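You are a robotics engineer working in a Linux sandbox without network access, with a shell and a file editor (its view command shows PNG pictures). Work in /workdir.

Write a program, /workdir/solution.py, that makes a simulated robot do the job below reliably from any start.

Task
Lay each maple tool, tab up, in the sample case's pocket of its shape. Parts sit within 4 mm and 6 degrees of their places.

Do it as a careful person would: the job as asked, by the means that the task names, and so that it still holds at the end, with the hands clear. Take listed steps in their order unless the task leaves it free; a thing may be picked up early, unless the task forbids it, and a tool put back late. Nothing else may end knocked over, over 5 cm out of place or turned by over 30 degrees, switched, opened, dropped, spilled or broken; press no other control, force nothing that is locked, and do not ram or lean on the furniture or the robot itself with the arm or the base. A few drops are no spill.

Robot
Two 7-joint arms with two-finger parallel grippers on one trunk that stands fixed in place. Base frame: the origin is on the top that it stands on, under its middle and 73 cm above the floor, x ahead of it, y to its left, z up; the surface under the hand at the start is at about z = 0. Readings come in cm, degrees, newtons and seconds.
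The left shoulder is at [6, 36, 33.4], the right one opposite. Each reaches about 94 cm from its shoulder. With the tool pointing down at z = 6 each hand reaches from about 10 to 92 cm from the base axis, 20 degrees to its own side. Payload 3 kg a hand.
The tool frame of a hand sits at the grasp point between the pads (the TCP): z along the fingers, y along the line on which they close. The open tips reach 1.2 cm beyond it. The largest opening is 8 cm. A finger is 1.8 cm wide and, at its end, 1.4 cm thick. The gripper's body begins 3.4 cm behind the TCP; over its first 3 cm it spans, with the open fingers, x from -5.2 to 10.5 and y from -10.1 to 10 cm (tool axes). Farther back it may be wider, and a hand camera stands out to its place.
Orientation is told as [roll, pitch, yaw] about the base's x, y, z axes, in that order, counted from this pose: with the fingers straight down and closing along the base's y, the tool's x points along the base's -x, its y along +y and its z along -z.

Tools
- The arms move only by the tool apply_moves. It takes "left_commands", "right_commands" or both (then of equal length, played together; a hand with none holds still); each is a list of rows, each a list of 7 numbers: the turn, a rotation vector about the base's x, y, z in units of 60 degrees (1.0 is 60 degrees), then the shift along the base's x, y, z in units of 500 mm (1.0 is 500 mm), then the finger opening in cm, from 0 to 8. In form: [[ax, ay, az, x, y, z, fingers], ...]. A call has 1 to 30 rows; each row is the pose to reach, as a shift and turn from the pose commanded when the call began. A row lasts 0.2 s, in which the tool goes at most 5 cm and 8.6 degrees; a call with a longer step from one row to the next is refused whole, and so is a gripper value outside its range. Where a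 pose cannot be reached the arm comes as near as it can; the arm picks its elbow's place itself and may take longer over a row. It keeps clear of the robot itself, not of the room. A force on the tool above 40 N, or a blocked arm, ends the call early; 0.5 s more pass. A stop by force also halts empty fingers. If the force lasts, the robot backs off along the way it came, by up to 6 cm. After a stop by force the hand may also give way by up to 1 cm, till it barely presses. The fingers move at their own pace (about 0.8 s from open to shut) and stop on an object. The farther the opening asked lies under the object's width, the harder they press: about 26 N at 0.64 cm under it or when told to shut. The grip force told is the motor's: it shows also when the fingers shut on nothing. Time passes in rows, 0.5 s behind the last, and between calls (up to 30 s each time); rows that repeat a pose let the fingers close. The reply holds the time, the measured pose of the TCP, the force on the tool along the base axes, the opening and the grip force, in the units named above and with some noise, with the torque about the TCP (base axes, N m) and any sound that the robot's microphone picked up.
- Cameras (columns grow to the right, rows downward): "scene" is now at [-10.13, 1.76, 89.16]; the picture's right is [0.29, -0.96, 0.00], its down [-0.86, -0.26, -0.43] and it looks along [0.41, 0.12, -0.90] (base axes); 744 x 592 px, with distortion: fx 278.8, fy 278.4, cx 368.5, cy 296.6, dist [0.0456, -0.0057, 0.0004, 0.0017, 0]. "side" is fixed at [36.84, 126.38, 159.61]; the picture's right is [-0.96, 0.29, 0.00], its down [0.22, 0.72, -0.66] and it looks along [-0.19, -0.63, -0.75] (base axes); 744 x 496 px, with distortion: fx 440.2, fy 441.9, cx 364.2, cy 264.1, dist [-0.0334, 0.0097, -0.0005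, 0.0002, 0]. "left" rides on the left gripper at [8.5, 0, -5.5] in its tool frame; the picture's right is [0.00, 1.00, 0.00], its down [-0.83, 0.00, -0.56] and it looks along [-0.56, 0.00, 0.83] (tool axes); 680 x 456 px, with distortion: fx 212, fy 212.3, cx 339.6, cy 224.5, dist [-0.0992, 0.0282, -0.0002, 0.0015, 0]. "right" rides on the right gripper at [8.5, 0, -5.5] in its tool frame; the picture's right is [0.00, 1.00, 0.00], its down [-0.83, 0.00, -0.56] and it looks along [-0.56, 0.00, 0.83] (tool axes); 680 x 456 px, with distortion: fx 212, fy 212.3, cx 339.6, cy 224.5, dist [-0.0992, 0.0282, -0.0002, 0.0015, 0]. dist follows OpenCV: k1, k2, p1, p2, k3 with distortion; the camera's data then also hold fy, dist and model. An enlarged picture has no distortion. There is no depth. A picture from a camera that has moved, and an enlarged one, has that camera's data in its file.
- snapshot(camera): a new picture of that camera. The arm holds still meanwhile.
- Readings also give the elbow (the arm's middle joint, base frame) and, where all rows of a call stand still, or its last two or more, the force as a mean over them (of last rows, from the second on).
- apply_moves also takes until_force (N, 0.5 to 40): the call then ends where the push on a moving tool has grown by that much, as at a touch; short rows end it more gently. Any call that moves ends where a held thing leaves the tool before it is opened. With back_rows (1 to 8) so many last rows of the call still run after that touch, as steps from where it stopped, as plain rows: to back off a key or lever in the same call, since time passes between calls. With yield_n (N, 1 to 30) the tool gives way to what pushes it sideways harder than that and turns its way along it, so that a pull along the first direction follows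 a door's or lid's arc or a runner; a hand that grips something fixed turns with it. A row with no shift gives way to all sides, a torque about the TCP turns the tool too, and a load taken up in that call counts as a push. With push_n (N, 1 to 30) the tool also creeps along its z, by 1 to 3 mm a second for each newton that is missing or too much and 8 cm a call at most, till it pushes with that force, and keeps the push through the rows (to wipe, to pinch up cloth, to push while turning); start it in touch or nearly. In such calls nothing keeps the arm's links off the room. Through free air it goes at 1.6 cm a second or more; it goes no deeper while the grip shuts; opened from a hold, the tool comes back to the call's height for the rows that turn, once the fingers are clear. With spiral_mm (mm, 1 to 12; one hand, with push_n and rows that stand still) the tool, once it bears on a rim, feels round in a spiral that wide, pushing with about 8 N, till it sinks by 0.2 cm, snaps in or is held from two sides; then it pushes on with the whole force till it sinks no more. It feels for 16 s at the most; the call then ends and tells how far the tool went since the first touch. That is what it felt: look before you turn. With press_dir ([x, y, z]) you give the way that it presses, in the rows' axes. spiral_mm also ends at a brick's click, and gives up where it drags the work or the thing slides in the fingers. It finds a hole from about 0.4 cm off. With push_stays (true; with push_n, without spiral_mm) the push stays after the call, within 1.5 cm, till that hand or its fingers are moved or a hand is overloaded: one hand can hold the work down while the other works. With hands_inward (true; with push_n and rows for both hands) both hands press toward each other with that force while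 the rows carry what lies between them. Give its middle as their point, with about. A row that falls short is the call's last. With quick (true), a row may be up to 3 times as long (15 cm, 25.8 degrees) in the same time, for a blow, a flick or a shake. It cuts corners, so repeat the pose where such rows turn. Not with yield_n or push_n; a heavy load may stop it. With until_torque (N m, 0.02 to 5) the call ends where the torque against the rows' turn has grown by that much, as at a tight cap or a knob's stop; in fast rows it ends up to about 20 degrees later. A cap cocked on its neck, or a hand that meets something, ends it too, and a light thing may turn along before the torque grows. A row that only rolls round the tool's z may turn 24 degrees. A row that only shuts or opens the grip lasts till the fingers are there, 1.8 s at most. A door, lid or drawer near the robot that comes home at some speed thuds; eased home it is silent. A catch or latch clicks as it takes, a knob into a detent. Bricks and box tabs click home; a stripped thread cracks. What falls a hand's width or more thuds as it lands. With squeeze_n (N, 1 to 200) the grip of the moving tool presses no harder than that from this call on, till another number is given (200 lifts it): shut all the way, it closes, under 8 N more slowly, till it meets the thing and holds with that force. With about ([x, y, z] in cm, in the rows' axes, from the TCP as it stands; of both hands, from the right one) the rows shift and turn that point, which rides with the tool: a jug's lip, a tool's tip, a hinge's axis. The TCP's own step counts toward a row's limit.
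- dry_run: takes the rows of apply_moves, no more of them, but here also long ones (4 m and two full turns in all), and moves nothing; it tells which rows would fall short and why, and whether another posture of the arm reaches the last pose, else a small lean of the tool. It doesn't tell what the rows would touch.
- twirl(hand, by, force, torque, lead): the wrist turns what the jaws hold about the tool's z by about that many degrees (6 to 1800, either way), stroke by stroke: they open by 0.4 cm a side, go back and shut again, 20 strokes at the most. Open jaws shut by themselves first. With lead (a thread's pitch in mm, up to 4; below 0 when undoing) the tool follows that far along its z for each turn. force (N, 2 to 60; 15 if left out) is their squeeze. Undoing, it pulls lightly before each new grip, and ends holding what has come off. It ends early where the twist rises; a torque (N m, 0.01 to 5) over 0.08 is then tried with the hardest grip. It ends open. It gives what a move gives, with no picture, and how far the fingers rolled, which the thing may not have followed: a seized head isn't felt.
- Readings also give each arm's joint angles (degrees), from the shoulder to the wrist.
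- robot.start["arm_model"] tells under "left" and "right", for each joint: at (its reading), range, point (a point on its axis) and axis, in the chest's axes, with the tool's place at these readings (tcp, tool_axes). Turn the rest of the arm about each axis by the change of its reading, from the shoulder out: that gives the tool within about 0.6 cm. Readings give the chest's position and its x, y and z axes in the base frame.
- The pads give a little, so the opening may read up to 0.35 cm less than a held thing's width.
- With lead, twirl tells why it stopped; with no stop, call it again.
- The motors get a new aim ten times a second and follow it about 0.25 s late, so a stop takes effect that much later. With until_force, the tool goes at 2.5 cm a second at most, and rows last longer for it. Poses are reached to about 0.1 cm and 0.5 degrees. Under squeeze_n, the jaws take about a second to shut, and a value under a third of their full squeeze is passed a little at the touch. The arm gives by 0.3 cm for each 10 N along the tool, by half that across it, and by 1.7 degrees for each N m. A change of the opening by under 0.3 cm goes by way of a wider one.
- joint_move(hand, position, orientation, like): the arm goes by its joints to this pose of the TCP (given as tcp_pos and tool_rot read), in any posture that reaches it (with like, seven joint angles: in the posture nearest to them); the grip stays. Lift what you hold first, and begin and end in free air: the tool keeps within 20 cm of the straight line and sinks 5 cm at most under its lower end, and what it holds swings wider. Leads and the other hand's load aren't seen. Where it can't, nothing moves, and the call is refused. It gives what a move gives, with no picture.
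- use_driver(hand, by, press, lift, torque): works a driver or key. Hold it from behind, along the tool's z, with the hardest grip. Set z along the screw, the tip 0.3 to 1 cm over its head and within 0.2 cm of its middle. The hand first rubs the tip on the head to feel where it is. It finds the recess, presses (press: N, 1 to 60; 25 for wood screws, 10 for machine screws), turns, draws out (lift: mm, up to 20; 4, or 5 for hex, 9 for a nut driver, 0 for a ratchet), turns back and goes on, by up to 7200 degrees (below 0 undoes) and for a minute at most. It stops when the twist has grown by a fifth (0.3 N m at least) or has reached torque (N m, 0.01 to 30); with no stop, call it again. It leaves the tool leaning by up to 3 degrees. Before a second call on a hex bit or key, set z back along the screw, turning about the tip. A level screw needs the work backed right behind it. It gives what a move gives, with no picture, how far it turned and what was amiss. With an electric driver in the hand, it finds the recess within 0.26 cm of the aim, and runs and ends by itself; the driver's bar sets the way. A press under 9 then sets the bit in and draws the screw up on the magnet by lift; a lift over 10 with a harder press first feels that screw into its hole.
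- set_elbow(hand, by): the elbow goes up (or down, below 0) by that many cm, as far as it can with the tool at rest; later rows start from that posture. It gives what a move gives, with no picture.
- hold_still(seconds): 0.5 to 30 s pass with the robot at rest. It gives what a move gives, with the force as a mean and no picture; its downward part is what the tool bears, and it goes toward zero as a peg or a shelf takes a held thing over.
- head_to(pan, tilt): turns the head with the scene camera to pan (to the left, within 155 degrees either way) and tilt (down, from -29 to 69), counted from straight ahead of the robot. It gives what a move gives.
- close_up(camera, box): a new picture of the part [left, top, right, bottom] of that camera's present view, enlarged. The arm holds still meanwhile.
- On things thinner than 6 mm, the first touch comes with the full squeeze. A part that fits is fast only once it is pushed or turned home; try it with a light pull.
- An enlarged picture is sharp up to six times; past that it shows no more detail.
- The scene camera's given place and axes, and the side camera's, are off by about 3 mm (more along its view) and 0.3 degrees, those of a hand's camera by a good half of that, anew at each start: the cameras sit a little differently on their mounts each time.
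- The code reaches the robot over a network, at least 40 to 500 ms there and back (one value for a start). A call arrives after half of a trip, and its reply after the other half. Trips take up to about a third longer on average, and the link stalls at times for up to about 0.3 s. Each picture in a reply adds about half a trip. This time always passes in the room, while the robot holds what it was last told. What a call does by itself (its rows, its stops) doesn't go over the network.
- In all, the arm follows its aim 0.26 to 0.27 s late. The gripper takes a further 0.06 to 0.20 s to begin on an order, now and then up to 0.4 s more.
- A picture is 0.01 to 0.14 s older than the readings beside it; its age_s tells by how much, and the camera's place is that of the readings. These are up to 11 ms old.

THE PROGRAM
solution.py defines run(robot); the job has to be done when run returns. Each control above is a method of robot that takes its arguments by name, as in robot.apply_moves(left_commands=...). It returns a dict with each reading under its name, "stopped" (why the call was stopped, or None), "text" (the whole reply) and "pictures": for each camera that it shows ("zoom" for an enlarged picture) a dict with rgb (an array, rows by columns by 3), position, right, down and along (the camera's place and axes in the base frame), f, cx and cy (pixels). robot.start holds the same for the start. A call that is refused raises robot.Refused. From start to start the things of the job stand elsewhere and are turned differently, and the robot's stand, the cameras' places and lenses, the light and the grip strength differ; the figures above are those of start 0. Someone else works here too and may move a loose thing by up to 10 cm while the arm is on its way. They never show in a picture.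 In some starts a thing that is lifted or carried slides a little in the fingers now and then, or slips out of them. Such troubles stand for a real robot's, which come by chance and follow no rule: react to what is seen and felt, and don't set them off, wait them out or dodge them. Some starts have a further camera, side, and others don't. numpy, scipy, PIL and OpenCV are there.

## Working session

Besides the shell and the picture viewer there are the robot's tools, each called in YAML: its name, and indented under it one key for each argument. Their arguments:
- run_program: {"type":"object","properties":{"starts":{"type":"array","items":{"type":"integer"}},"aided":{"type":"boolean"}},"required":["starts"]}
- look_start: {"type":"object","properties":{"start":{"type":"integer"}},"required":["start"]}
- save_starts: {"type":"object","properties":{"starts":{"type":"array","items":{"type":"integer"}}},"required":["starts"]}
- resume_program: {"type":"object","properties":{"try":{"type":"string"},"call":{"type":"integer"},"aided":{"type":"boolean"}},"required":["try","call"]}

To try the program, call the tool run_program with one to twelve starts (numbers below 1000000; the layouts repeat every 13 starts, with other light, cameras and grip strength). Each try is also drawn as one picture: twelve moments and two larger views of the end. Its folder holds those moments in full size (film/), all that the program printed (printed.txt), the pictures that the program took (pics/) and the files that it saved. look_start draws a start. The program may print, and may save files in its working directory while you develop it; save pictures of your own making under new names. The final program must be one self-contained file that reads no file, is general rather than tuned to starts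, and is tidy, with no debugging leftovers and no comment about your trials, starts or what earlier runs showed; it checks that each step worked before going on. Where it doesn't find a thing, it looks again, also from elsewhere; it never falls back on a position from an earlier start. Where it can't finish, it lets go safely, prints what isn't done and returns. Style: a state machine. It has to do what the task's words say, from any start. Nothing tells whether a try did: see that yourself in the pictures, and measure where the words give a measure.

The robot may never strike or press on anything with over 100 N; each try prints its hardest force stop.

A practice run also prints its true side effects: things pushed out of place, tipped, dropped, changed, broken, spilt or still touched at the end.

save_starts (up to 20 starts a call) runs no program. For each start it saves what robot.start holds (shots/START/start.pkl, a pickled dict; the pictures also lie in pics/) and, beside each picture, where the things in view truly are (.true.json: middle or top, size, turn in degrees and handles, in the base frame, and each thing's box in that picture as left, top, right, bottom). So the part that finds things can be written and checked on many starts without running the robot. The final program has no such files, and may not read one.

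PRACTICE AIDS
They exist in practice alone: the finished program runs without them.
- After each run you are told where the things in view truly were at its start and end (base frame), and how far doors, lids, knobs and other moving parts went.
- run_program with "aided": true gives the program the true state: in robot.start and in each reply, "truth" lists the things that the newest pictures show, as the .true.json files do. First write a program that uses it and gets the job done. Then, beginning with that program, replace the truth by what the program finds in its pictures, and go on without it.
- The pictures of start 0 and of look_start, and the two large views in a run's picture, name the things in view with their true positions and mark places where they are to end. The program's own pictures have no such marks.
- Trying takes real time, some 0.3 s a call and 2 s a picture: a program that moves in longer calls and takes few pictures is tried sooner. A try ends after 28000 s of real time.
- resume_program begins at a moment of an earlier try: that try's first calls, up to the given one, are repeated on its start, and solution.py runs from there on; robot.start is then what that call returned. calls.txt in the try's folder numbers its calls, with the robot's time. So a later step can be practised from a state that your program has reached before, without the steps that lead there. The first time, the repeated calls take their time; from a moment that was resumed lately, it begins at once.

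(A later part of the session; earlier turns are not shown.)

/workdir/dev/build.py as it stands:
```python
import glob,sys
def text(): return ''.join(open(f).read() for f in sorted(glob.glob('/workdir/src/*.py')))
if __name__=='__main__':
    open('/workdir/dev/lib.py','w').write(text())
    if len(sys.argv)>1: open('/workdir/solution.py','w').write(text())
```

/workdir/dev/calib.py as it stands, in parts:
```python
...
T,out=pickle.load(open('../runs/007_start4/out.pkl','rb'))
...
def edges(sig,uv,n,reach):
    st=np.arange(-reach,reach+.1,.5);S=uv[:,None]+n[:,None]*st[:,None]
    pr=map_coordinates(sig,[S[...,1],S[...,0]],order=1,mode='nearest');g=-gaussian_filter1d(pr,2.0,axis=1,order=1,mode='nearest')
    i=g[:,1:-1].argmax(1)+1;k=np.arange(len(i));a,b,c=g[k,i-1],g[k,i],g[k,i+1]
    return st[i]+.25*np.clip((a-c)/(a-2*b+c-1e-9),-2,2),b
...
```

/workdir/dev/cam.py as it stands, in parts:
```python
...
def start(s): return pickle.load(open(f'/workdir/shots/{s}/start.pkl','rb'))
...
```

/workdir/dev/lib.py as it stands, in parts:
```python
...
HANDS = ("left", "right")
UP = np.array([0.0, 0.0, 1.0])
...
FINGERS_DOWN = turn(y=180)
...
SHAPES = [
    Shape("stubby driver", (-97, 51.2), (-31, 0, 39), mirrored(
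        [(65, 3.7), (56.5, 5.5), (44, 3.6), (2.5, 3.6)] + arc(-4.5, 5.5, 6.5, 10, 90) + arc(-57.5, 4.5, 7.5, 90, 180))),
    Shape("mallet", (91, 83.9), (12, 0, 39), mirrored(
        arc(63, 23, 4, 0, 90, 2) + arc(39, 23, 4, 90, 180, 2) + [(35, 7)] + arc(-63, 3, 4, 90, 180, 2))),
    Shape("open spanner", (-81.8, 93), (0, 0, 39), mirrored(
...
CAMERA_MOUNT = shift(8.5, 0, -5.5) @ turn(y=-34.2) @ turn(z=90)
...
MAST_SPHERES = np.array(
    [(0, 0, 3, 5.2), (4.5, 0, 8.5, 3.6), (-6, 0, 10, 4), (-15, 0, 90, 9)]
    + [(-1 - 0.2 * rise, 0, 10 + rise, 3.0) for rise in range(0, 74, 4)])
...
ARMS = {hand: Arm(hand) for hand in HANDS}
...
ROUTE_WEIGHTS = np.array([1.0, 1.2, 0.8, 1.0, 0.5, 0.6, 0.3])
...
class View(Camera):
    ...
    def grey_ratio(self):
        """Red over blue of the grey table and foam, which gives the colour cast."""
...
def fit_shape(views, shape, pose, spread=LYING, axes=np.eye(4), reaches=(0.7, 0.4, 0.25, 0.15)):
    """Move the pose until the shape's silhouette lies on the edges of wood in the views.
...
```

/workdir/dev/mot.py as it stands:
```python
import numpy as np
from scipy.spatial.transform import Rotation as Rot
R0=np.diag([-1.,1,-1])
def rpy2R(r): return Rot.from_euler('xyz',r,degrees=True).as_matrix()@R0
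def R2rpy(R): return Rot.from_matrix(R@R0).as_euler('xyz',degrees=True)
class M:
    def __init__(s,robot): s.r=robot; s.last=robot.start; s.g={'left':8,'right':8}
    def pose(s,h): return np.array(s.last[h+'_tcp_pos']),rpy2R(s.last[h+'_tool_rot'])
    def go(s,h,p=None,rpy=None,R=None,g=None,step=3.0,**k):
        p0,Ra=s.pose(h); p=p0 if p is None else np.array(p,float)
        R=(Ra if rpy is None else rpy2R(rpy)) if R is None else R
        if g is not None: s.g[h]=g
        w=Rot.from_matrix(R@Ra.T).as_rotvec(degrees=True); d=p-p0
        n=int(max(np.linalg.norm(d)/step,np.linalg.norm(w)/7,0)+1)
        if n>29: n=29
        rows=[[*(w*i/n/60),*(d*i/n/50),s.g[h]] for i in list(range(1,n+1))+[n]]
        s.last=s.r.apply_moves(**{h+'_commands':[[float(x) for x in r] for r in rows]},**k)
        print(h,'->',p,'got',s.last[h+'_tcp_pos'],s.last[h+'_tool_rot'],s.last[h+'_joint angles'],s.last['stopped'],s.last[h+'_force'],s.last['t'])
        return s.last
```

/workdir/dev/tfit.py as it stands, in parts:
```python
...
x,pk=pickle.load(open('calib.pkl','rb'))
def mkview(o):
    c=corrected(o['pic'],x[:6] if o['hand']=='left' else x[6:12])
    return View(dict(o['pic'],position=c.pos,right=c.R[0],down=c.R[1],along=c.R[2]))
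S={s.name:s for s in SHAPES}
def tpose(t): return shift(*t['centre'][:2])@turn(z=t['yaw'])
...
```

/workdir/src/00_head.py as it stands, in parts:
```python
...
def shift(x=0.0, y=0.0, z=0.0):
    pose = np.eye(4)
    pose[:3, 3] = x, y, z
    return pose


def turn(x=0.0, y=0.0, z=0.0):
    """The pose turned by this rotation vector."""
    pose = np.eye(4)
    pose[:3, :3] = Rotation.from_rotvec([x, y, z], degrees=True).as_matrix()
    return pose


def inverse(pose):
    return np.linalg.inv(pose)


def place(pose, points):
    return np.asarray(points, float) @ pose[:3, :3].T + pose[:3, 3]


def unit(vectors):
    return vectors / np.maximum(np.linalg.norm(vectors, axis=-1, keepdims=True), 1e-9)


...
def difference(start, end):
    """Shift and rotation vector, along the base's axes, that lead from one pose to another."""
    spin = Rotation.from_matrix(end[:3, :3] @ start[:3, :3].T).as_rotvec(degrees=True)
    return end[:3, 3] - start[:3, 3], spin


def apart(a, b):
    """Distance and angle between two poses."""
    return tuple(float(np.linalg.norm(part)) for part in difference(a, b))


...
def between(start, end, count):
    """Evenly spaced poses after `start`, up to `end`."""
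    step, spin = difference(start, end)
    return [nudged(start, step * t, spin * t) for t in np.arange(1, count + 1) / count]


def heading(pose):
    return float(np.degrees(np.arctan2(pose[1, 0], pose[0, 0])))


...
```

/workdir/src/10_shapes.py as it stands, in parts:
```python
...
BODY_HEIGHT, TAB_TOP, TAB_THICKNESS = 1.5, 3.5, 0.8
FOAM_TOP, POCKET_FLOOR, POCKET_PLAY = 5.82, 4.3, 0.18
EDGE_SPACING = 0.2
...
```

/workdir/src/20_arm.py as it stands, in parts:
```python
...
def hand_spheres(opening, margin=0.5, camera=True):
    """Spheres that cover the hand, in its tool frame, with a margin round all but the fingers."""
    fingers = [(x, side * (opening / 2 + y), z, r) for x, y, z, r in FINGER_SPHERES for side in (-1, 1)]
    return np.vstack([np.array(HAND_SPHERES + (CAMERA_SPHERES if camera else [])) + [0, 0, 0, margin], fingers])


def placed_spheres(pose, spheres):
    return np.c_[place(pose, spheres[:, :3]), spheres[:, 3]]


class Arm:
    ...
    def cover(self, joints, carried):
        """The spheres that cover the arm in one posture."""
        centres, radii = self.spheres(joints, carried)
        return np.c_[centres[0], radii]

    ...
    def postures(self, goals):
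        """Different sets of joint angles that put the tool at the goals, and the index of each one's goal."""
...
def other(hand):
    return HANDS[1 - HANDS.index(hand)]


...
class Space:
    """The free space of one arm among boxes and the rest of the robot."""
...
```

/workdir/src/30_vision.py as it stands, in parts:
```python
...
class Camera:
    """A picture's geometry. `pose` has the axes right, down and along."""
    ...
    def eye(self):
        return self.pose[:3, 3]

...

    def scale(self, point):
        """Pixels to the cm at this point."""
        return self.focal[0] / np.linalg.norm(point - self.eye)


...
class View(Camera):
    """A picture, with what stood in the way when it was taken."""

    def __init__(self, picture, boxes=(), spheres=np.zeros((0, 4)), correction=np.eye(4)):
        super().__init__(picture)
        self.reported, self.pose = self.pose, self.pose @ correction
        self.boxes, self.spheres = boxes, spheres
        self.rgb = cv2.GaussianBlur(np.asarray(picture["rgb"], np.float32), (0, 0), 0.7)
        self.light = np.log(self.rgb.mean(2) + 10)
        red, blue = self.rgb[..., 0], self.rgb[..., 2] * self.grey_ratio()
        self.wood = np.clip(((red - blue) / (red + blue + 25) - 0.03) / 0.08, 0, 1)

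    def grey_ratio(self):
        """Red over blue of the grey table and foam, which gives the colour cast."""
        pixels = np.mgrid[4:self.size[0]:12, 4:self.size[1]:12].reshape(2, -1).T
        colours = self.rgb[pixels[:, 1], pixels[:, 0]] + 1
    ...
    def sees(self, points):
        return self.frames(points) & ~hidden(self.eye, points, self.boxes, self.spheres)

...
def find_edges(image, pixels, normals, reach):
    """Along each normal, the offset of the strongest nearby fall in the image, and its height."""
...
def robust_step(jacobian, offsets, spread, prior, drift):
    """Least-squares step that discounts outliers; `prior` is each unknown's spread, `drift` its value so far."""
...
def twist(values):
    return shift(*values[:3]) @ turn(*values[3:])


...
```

View /workdir/v/a.png

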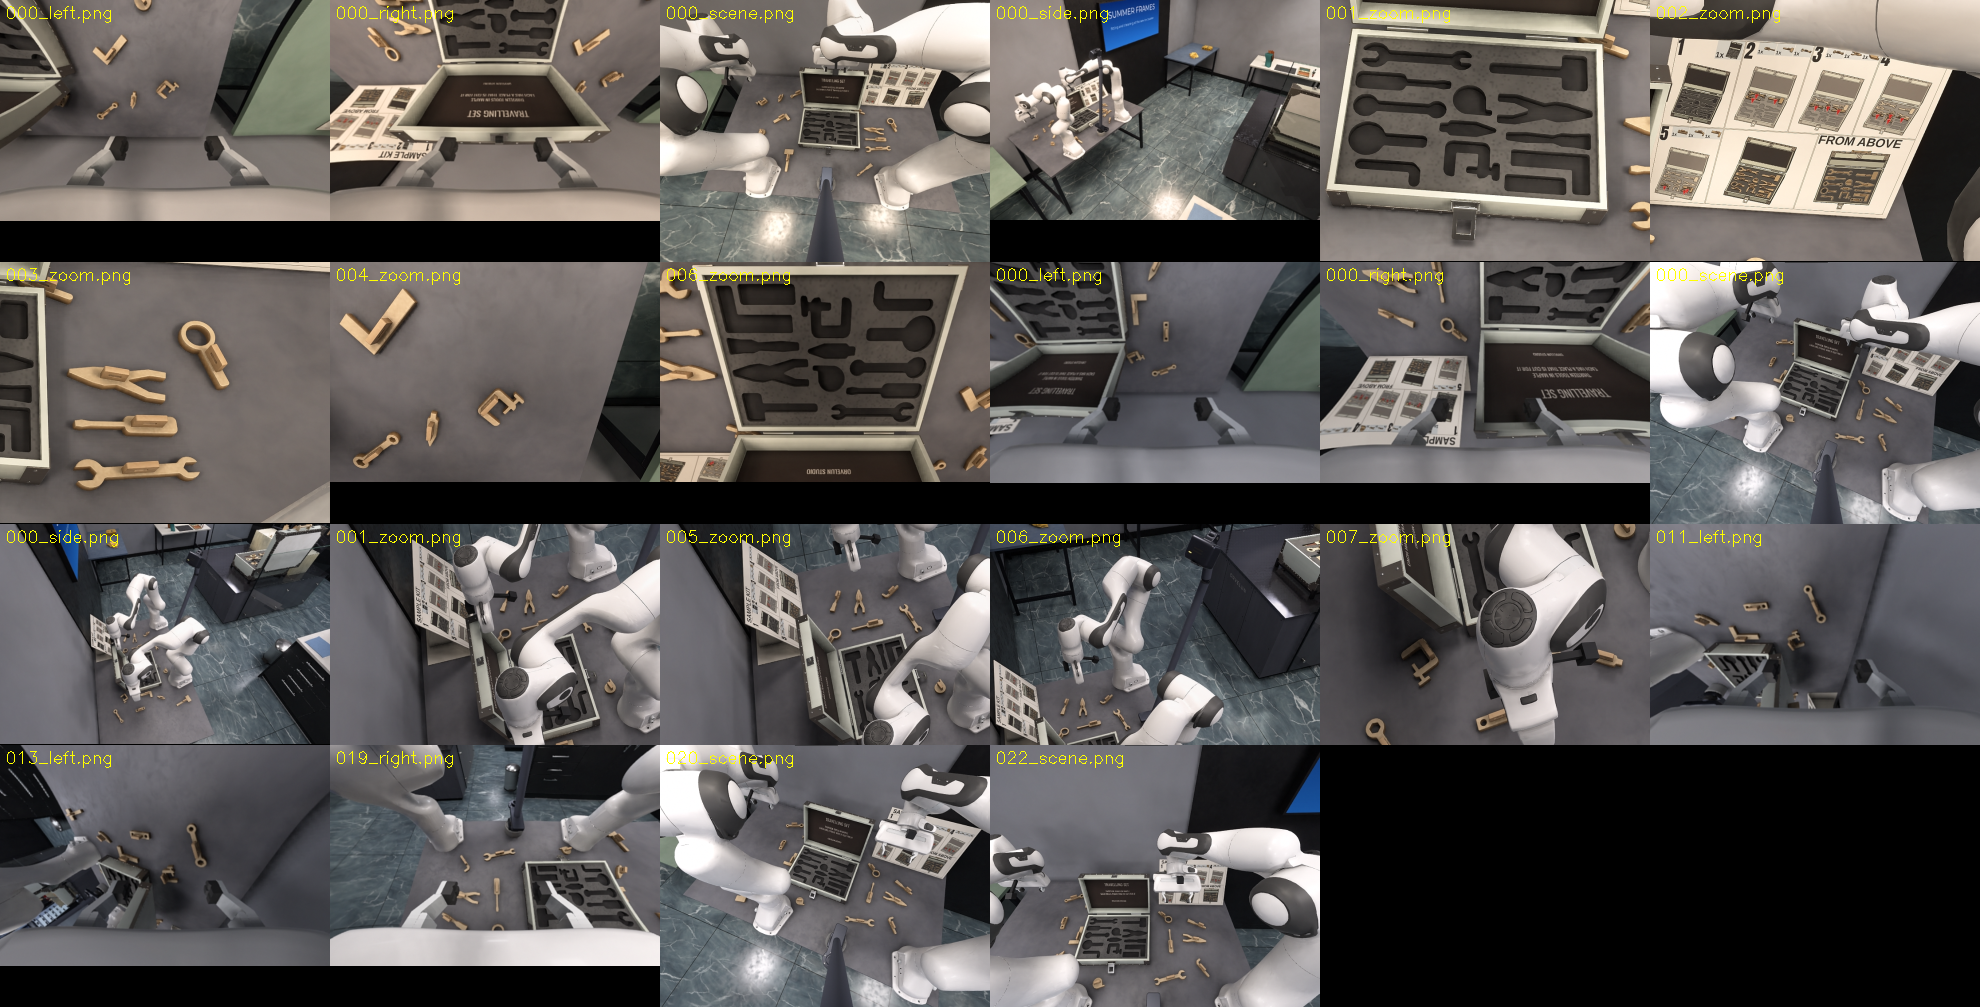

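```bash
cd /workdir; cat >> src/30_vision.py <<'EOF'


POCKET_POINTS = np.vstack([shape.pocket_points for shape in SHAPES])
POCKET_DIRECTIONS = np.vstack([shape.pocket_directions for shape in SHAPES])
CASE_SPREAD = np.array([2, 2, 0.05, 1e-3, 1e-3, 5])
MOUNT_SPREAD = np.array([0.3, 0.3, 0.4, 0.3, 0.3, 0.3])


def fit_case(views, case, spread=CASE_SPREAD, mount_spread=np.full(6, 1e-3), reaches=(0.7, 0.45, 0.3, 0.2)):
    """Move the case, and the one camera of the views on its mount, until the pockets' rims lie on dark edges.

    Gives the case's pose, the camera's correction and the share of the rims in sight that agree."""
    values, mount = np.zeros(12), inverse(views[0].reported) @ views[0].pose

    def project(view, guess, points):
        shifted = view.pose @ inverse(view.reported @ mount @ twist(guess[6:]))
        return view.project(place(shifted @ case @ twist(guess[:6]), points))

    for reach in reaches:
        jacobians, offsets, count, hits = [], [], 0, 0
        for view in views:
            rim = place(case @ twist(values[:6]), POCKET_POINTS)
            seen = view.sees(rim + 0.1 * UP)
            points, pixels = POCKET_POINTS[seen], project(view, values, POCKET_POINTS[seen])
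            along = unit(project(view, values, points + 0.05 * POCKET_DIRECTIONS[seen]) - pixels)
            inward = along[:, ::-1] * [1, -1]
            scale = np.median(view.scale(rim[seen])) if seen.any() else 1.0
            offset, strength = find_edges(view.light, pixels, inward, reach * scale)
            found = strength > 0.08
            count += len(found)
            hits += np.sum(found & (np.abs(offset) < 0.7 + 0.06 * scale))
            moved = [project(view, values + 0.01 * e, points) for e in np.eye(12)]
            jacobians.append(((moved - pixels) * inward).sum(-1).T[found] / 0.01 / scale)
            offsets.append(offset[found] / scale)
        prior = np.r_[spread, mount_spread] / 4
        values += robust_step(np.vstack(jacobians), np.concatenate(offsets), reach / 3, prior, values)
    return case @ twist(values[:6]), mount @ twist(values[6:]), hits / max(count, 100)
EOF
python3 - <<'EOF'
p='/workdir/src/30_vision.py';s=open(p).read()
s=s.replace('''    def scale(self, point):
        """Pixels to the cm at this point."""
        return self.focal[0] / np.linalg.norm(point - self.eye)''','''    def scale(self, points):
        """Pixels to the cm at these points."""
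        return self.focal[0] / np.linalg.norm(points - self.eye, axis=-1)''')
open(p,'w').write(s)
EOF
cat > src/40_robot.py <<'EOF'


# ---------------------------------------------------------------- driving the robot

class Setback(Exception):
    """A step did not work."""


def rows_between(start, poses, stride):
    """The poses, with more of them in between so that no row is longer than the stride allows."""
    rows = []
    for a, b in zip([start] + list(poses), poses):
        distance, angle = apart(a, b)
        rows += between(a, b, int(max(distance / stride, angle / (2.4 * stride))) + 1)
    return rows


class Robot:
    """The robot's controls in terms of poses, and its latest readings."""

    def __init__(self, link):
        self.link, self.reading = link, dict(link.start)
        self.jaws = {hand: 8.0 for hand in HANDS}
        self.mounts = {camera: np.eye(4) for camera in HANDS + ("scene",)}
        self.rng = np.random.default_rng(0)

    def call(self, control, **arguments):
        try:
            reply = getattr(self.link, control)(**arguments)
        except self.link.Refused as refusal:
            raise Setback(f"{control} was refused: {refusal}") from refusal
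        self.reading.update(reply)
        return reply

    def joints(self, hand):
        return np.array(self.reading[f"{hand}_joint angles"], float)

    def tcp(self, hand):
        pose = shift(*self.reading[f"{hand}_tcp_pos"])
        pose[:3, :3] = Rotation.from_euler("xyz", self.reading[f"{hand}_tool_rot"], degrees=True).as_matrix()
        return pose @ FINGERS_DOWN

    def width(self, hand):
        return self.reading[f"{hand}_gripper_width"]

    def force(self, hand):
        return np.array(self.reading[f"{hand}_force"], float)

    def space(self, hand, boxes):
        return Space(hand, boxes, self.joints(other(hand)))

    def rows(self, hand, poses):
        steps = [difference(self.tcp(hand), pose) for pose in poses]
        return {f"{hand}_commands": [np.r_[spin / 60, step / 50, self.jaws[hand]].tolist() for step, spin in steps]}

    def glide(self, hand, poses, stride=3.0, **guards):
        """Move the hand through the poses. Gives the reason if it was stopped."""
        rows = rows_between(self.tcp(hand), poses, stride)
        for part in np.array_split(rows, len(rows) // 31 + 1):
            stopped = self.call("apply_moves", **self.rows(hand, part), **guards)["stopped"]
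            if stopped:
                return stopped
        return None

    def settle(self, hand, pose):
        """Bring the hand exactly to a pose nearby."""
        for _ in range(3):
            distance, angle = apart(self.tcp(hand), pose)
            if distance < 0.04 and angle < 0.25:
                break
            if self.glide(hand, [pose], stride=1.5):
                raise Setback("the hand was stopped")

    def set_jaws(self, hand, opening):
        self.jaws[hand] = float(np.clip(opening, 0, 8))
        self.call("apply_moves", **self.rows(hand, [self.tcp(hand)] * 2))

    def travel(self, hand, goal, boxes, carried):
        """Take the arm to a posture along a free route."""
        arm = ARMS[hand]
        for _ in range(4):
            route = self.space(hand, boxes).route(self.joints(hand), goal, carried, self.rng)
            if route is not None and self.follow_route(hand, route):
                return
        raise Setback(f"the {hand} arm found no way to {arm.tcp(goal)[:3, 3].round()}")

    def follow_route(self, hand, route):
        """Go through the postures. Tells whether the arm kept to them."""
        arm = ARMS[hand]
        for a, b in zip(route, route[1:]):
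            for joints in np.linspace(a, b, int(np.abs((b - a) * ROUTE_WEIGHTS).max() / 50) + 2)[1:]:
                pose = arm.tcp(joints)
                angles = Rotation.from_matrix((pose @ FINGERS_DOWN)[:3, :3]).as_euler("xyz", degrees=True)
                try:
                    reply = self.call("joint_move", hand=hand, position=pose[:3, 3].tolist(),
                                      orientation=angles.tolist(), like=joints.tolist())
                except Setback:
                    return False
                if reply["stopped"]:
                    raise Setback(f"the {hand} arm was stopped: {reply['stopped']}")
                frames = arm.frames([joints, self.joints(hand)])
                if np.linalg.norm(frames[0, :, :3, 3] - frames[1, :, :3, 3], axis=1).max() > 4:
                    return False
        return True

    def in_the_way(self, camera):
        """Spheres over those parts of the robot that can block this camera."""
        parts = [MAST_SPHERES[MAST_SPHERES[:, 2] < 80]]
        for hand in HANDS:
            spheres = hand_spheres(self.width(hand), margin=0.1, camera=hand != camera)
            parts += [ARMS[hand].cover(self.joints(hand), spheres[:0]), placed_spheres(self.tcp(hand), spheres)]
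        return np.vstack(parts)

    def snapshot(self, camera, boxes):
        picture = self.call("snapshot", camera=camera)["pictures"][camera]
        return View(picture, boxes, self.in_the_way(camera), self.mounts[camera])

    def close_up(self, camera, lens, points, boxes):
        """An enlarged picture round these points; `lens` is the camera as it stands."""
        pixels = lens.project(points)
        middle = (pixels.min(0) + pixels.max(0)) / 2
        half = lens.size * np.clip((np.ptp(pixels, axis=0) / lens.size).max() / 2, 1 / 12, 1 / 2)
        middle = np.clip(middle, half, lens.size - half)
        reply = self.call("close_up", camera=camera, box=np.r_[middle - half, middle + half].astype(int).tolist())
        return View(reply["pictures"]["zoom"], boxes, self.in_the_way(camera), self.mounts[camera])

    def lens(self, hand, tcp=None):
        """The hand's camera, with the hand as it stands or at this pose."""
        tcp = self.tcp(hand) if tcp is None else tcp
        return Camera(self.link.start["pictures"][hand], tcp @ CAMERA_MOUNT @ self.mounts[hand])
EOF
cd dev; python3 build.py; cat > tcase.py <<'EOF'
from tfit import *
for h in HANDS:
    os_=[o for o in out if o['tag'].startswith('case') and o['hand']==h]
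    for sel in (range(11),(0,1,2,3),(0,3,4),(1,4,5),(4,5,6),(0,1)):
        vs=[View(os_[i]['pic']) for i in sel]
        t0=time.time()
        c,m,a=fit_case(vs,shift(32.5,0)@turn(z=-90),mount_spread=MOUNT_SPREAD,reaches=(0.9,0.7,.45,.3,.2,.2))
        print(h,sel,c[:3,3],round(heading(c),2),m[:3,3],Rotation.from_matrix(m[:3,:3]).as_rotvec(degrees=True),round(a,2),round(time.time()-t0,2))
print(x)
print(out[0]['pic'].keys(),out[0]['pic']['right'],out[0]['pic']['position'])
print(inverse(out[0]['tcp']@CAMERA_MOUNT)@View(out[0]['pic']).pose)
EOF
python3 tcase.py
```

```text
left range(0, 11) [32.511 -0.004 -0.039] -89.97 [ 0.056  0.06  -0.507] [-0.023 -0.123  0.065] 0.99 0.35
left (0, 1, 2, 3) [32.511 -0.001 -0.008] -89.86 [ 0.113  0.092 -0.548] [ 0.007 -0.179 -0.065] 1.0 0.14
left (0, 3, 4) [32.514  0.002 -0.06 ] -89.77 [ 0.09   0.062 -0.506] [-0.018 -0.126 -0.143] 1.0 0.1
left (1, 4, 5) [32.514 -0.001 -0.048] -89.78 [ 0.063  0.028 -0.514] [-0.094 -0.053 -0.144] 1.0 0.1
left (4, 5, 6) [32.508  0.004 -0.042] -89.86 [ 0.072 -0.001 -0.533] [-0.153 -0.1   -0.082] 1.0 0.1
left (0, 1) [32.525  0.003 -0.009] -89.87 [ 0.07   0.122 -0.531] [ 0.059 -0.125 -0.045] 1.0 0.07
right range(0, 11) [32.507 -0.005  0.032] -90.01 [ 0.053 -0.205  0.23 ] [ 0.008  0.182 -0.074] 0.99 0.35
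right (0, 1, 2, 3) [32.503 -0.01   0.005] -90.04 [ 0.108 -0.224  0.243] [-0.019  0.088 -0.08 ] 1.0 0.14
right (0, 3, 4) [32.496  0.006  0.047] -90.03 [ 0.073 -0.2    0.207] [ 0.002  0.129 -0.056] 1.0 0.1
right (1, 4, 5) [32.538 -0.008  0.04 ] -90.16 [ 0.076 -0.168  0.245] [0.042 0.071 0.013] 0.99 0.1
right (4, 5, 6) [32.518 -0.002  0.04 ] -89.96 [ 0.038 -0.226  0.226] [-0.056  0.198 -0.121] 0.99 0.11
right (0, 1) [32.533 -0.005  0.005] -90.14 [ 0.056 -0.145  0.252] [0.064 0.123 0.041] 1.0 0.07
[ 0.045  0.086 -0.541 -0.008 -0.118  0.099  0.032 -0.207  0.252  0.025  0.224 -0.077  5.82   0.     0.     0.     0.     0.   ]
dict_keys(['position', 'right', 'down', 'along', 'f', 'cx', 'cy', 'age_s', 'rgb']) [-0.002  1.     0.001] [29.56 -0.13 32.56]
[[ 1.     0.    -0.001 -0.098]
 [-0.     1.    -0.     0.025]
 [ 0.001  0.     1.    -0.037]
 [ 0.     0.     0.     1.   ]]
```

```bash
cd /workdir/dev; cat > t2.py <<'EOF'
from tfit import *
for h in HANDS:
    D=np.array([(inverse(o['tcp'])@View(o['pic']).pose)[:3,3] for o in out if o['hand']==h]);print(h,D.mean(0),D.std(0))
    D=np.array([Rotation.from_matrix((inverse(o['tcp']@CAMERA_MOUNT)@View(o['pic']).pose)[:3,:3]).as_rotvec(degrees=True) for o in out if o['hand']==h]);print(h,D.mean(0),D.std(0))
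from mot import rpy2R
for s in range(4):
    st=start(s)
    for h in HANDS:
        tcp=shift(*st[h+'_tcp_pos']);tcp[:3,:3]=rpy2R(st[h+'_tool_rot']);print(s,h,(inverse(tcp)@Camera(st['pictures'][h]).pose)[:3,3])
V={n:[mkview(o) for o in out if o['tag']=='maple '+n] for n in S}
def sig(v,mode):
    r,b=v.rgb[...,0],v.rgb[...,2]*v.grey_ratio();g=v.rgb[...,1]
    if mode==0: return np.clip(((r-b)/(r+b+25)-.03)/.08,0,1)
    if mode==1: return np.clip(((r-b)/(r+b+25))/.16,0,1)
    if mode==2: return np.clip(((r-b)/(r+b+25))/.2,0,2)
    if mode==3: return np.clip((r-b)/50,0,1)
    if mode==4: return np.clip((r-b)/50,0,2)
    if mode==5: return np.clip(((r-b)/(r+b+100))/.14,0,1)
for mode in range(6):
    E=[];D=[];A=[]
    for n,sh in S.items():
        vs=V[n];t=T['maple '+n]
        for v in vs: v.wood=sig(v,mode)
        m=fit_shape(vs,sh,tpose(t));E.append([*(m.pose[:2,3]-t['centre'][:2]),heading(m.pose)-t['yaw']]);A.append(m.agreement)
        for v in vs:
            m1=fit_shape([v],sh,tpose(t));D.append([*(m1.pose[:2,3]-m.pose[:2,3]),heading(m1.pose)-heading(m.pose)])
    print(mode,np.mean(E,0),np.std(E,0),np.std(D,0),np.mean(A))
EOF
python3 t2.py
```

```text
left [ 8.527 -0.023 -5.527] [0.073 0.073 0.032]
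left [-0.009 -0.006  0.013] [0.03  0.027 0.033]
right [ 8.546 -0.007 -5.588] [0.082 0.082 0.046]
right [-0.011  0.001  0.018] [0.022 0.033 0.037]
0 left [ 8.46  0.07 -5.53]
0 right [ 8.47  0.1  -5.63]
1 left [ 8.44 -0.09 -5.52]
1 right [ 8.42 -0.07 -5.58]
2 left [ 8.41 -0.01 -5.51]
2 right [ 8.42 -0.03 -5.59]
3 left [ 8.49  0.09 -5.54]
3 right [ 8.52  0.08 -5.58]
0 [ 0.012 -0.1   -0.038] [0.032 0.028 0.363] [0.053 0.039 0.257] 0.8576382744213018
1 [ 0.011 -0.102 -0.064] [0.036 0.028 0.36 ] [0.063 0.045 0.299] 0.7810612837869862
2 [ 0.019 -0.106 -0.069] [0.04  0.032 0.347] [0.072 0.056 0.277] 0.6425421009888571
3 [ 0.026 -0.101 -0.052] [0.027 0.029 0.453] [0.05  0.044 0.617] 0.670938716069872
4 [ 0.028 -0.1   -0.035] [0.025 0.028 0.45 ] [0.048 0.042 0.602] 0.6776173184534979
5 [ 0.018 -0.106 -0.035] [0.037 0.03  0.367] [0.072 0.051 0.501] 0.7175315316501663
```

```bash
cd /workdir/dev; cat > t2.py <<'EOF'
from tfit import *
for h in HANDS:
    O=[o for o in out if o['hand']==h]
    D=np.array([(View(o['pic']).pose-o['tcp']@CAMERA_MOUNT)[:3,3] for o in O]);print(h,D.mean(0),D.std(0))
    A=np.vstack([np.c_[np.eye(3),o['tcp'][:3,:3]] for o in O]);s=np.linalg.lstsq(A,D.ravel(),rcond=None)[0];print(s,(A@s-D.ravel()).std())
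    D=np.array([(ARMS[h].tcp(o['q'])-o['tcp'])[:3,3] for o in O]);print('fk-tcp',h,D.mean(0),D.std(0))
from mot import rpy2R
for s in range(13):
    st=start(s);r=[]
    for h in HANDS:
        tcp=shift(*st[h+'_tcp_pos']);tcp[:3,:3]=rpy2R(st[h+'_tool_rot']);r+=[(Camera(st['pictures'][h]).pose-tcp@CAMERA_MOUNT)[:3,3],(ARMS[h].tcp(st[h+'_joint angles'])-tcp)[:3,3]]
    print(s,*r,st['chest position'])
EOF
python3 t2.py
```

```text
left [ 0.029 -0.103  0.036] [0.018 0.017 0.018]
[ 0.032 -0.1    0.037  0.012 -0.001  0.003] 0.01646815981402778
fk-tcp left [0.001 0.001 0.   ] [0.027 0.031 0.027]
right [ 0.032 -0.108  0.109] [0.018 0.02  0.013]
[ 0.03  -0.107  0.104  0.005 -0.006 -0.004] 0.016771860243417182
fk-tcp right [-0.003  0.001  0.003] [0.034 0.029 0.028]
0 [0.04 0.07 0.03] [0.046 0.006 0.027] [0.03 0.1  0.13] [-0.057  0.007 -0.048] [0.01, -0.0, 33.42]
1 [ 0.06 -0.09  0.02] [-0.006  0.043  0.012] [ 0.08 -0.07  0.08] [0.002 0.052 0.059] [0.0, -0.02, 33.4]
2 [ 0.09 -0.01  0.01] [0.009 0.031 0.02 ] [ 0.08 -0.03  0.09] [ 0.003 -0.019 -0.036] [0.02, 0.01, 33.4]
3 [0.01 0.09 0.04] [ 0.015 -0.011 -0.015] [-0.02  0.08  0.08] [0.003 0.007 0.057] [-0.0, -0.01, 33.41]
4 [-0.    -0.115  0.03 ] [ 0.035 -0.055 -0.018] [ 0.02 -0.1   0.09] [ 0.008 -0.037  0.007] [0.01, 0.01, 33.42]
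5 [-0.04  0.08  0.03] [ 0.049 -0.027  0.018] [-0.08  0.05  0.08] [-0.003  0.009 -0.024] [0.01, 0.0, 33.41]
6 [0.1  0.03 0.05] [ 0.008 -0.033  0.003] [0.11 0.02 0.11] [ 0.025 -0.028  0.067] [-0.01, 0.0, 33.4]
7 [0.07 0.01 0.02] [ 0.011 -0.065 -0.021] [0.07 0.03 0.07] [ 0.002 -0.065 -0.041] [0.01, 0.01, 33.4]
8 [-0.1  -0.09  0.04] [ 0.006  0.018 -0.023] [-0.09 -0.14  0.13] [-0.041 -0.018 -0.023] [-0.0, 0.01, 33.39]
9 [ 0.07 -0.02  0.01] [-0.022  0.024  0.013] [ 0.11 -0.02  0.09] [ 0.023  0.019 -0.009] [-0.01, 0.01, 33.4]
10 [0.08 0.05 0.06] [-0.009 -0.037 -0.045] [0.11 0.05 0.12] [ 0.013 -0.033 -0.018] [-0.0, -0.02, 33.41]
11 [ 0.05 -0.07  0.06] [ 0.033 -0.06   0.001] [ 0.09 -0.06  0.08] [-0.019 -0.027 -0.024] [-0.01, -0.01, 33.4]
12 [-0.05  0.07  0.04] [ 0.001 -0.045  0.029] [-0.07  0.04  0.08] [0.    0.042 0.004] [0.01, -0.0, 33.39]
```

```bash
cd /workdir; python3 - <<'EOF'
p='src/30_vision.py';s=open(p).read()
s=s.replace('''    """A picture, with what stood in the way when it was taken."""

    def __init__(self, picture, boxes=(), spheres=np.zeros((0, 4)), correction=np.eye(4)):
        super().__init__(picture)
        self.reported, self.pose = self.pose, self.pose @ correction
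        self.boxes, self.spheres = boxes, spheres
''','''    """A picture, with what stood in the way when it was taken. The camera sat at `mount` on its `carrier`."""

    def __init__(self, picture, carrier, mount, boxes=(), spheres=np.zeros((0, 4))):
        super().__init__(picture, carrier @ mount)
        self.carrier, self.mount, self.boxes, self.spheres = carrier, mount, boxes, spheres
''')
s=s.replace('''Gives the case's pose, the camera's correction and''','''Gives the case's pose, the camera's mount and''')
s=s.replace('''np.zeros(12), inverse(views[0].reported) @ views[0].pose''','''np.zeros(12), views[0].mount''')
s=s.replace("view.reported @ mount","view.carrier @ mount")
open(p,'w').write(s)
p='src/40_robot.py';s=open(p).read()
s=s.replace('''        self.mounts = {camera: np.eye(4) for camera in HANDS + ("scene",)}
''','''        self.mounts = {hand: inverse(self.tcp(hand)) @ Camera(link.start["pictures"][hand]).pose for hand in HANDS}
        self.mounts["scene"] = np.eye(4)
''')
s=s.replace('''    def snapshot(self, camera, boxes):
        picture = self.call("snapshot", camera=camera)["pictures"][camera]
        return View(picture, boxes, self.in_the_way(camera), self.mounts[camera])
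''','''    def view(self, camera, picture, boxes):
        carrier = self.tcp(camera) if camera in HANDS else Camera(picture).pose
        return View(picture, carrier, self.mounts[camera], boxes, self.in_the_way(camera))

    def snapshot(self, camera, boxes):
        return self.view(camera, self.call("snapshot", camera=camera)["pictures"][camera], boxes)
''')
s=s.replace('''return View(reply["pictures"]["zoom"], boxes, self.in_the_way(camera), self.mounts[camera])''','''return self.view(camera, reply["pictures"]["zoom"], boxes)''')
s=s.replace("tcp @ CAMERA_MOUNT @ self.mounts[hand])","tcp @ self.mounts[hand])")
open(p,'w').write(s)
p='src/10_shapes.py';s=open(p).read()
s=s.replace("= 5.82, 4.3","= 5.75, 4.3")
open(p,'w').write(s)
p='dev/tfit.py';s=open(p).read()
a=s.index('def mkview');b=s.index('S={')
s=s[:a]+'''MOUNT={h:CAMERA_MOUNT for h in HANDS}
def mkview(o): return View(o['pic'],o['tcp'],MOUNT[o['hand']])
CASE=shift(32.5,0)@turn(z=-90)
for h in HANDS:
    c,MOUNT[h],a=fit_case([mkview(o) for o in out if o['tag'].startswith('case') and o['hand']==h],CASE,spread=np.array([2,2,1,1e-3,1e-3,5]),mount_spread=MOUNT_SPREAD*3,reaches=(0.9,0.7,.45,.3,.2,.2))
    print(h,(inverse(CASE)@c)[:3,3],heading(c),a)
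'''+s[b:]
open(p,'w').write(s)
EOF
cd dev; python3 build.py; cat > t2.py <<'EOF'
from tfit import *
vs=[mkview(o) for o in out if o['tag'].startswith('case')]
for sh in SHAPES:
    J=[];O=[]
    for v in vs:
        P=place(CASE@shift(-.1,-.03),sh.pocket_points);ok=v.sees(P);P=P[ok];D=sh.pocket_directions[ok]
        if ok.mean()<.9: continue
        px=v.project(P);al=unit(v.project(P+.05*D@CASE[:3,:3].T)-px);inw=al[:,::-1]*[1,-1];sc=v.scale(P).mean()
        off,st=find_edges(v.light,px,inw,.25*sc);f=st>.08
        l=sh.pocket_points[ok][:,:2]-sh.seats[0][:2,3]
        mv=[np.tile([1,0,0],(len(P),1)),np.tile([0,1,0],(len(P),1)),np.c_[-l[:,1],l[:,0],0*l[:,0]]*np.pi/180,np.c_[D[:,1],-D[:,0],0*D[:,0]]]
        J.append(np.array([((v.project(P+.01*m@CASE[:3,:3].T)-px)*inw).sum(1)/.01/sc for m in mv]).T[f]);O.append(off[f]/sc)
    J=np.vstack(J);O=np.concatenate(O);s=robust_step(J,O,.03,np.ones(4)*5,np.zeros(4))
    print(sh.name,((sh.seats[0][:2,3]+[-.1,-.03]+s[:2])*10).round(1),s[2:],np.median(np.abs(O-J@s)).round(3))
EOF
python3 t2.py
```

```text
left [-0.1   -0.016 -0.017] -89.94624228304603 0.9943434343434343
right [-0.114 -0.021  0.009] -90.00172695352795 0.9924777900265871
stubby driver [-98.2  50.9] [ 0.005 -0.005] 0.021
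mallet [89.9 83.7] [ 0.066 -0.003] 0.022
open spanner [-82.8  92.8] [-0.016  0.003] 0.03
ring spanner [-99.1  10.9] [-0.064 -0.002] 0.022
pliers [100.   19.8] [ 0.041 -0.016] 0.018
tape measure [ 0.3 30. ] [-0.033  0.005] 0.021
magnifier [-110.1  -39. ] [0.025 0.003] 0.022
plumb bob [ -3.5 -15.1] [ 0.047 -0.004] 0.019
clamp [  4.9 -60.9] [-0.039 -0.01 ] 0.018
dusting brush [105.  -22.2] [-0.016 -0.009] 0.019
pocket level [ 88.9 -89. ] [ 0.047 -0.012] 0.02
angle key [-105.3  -86.8] [-0.008 -0.007] 0.02
try square [107.9 -70. ] [-0.088 -0.001] 0.022
```

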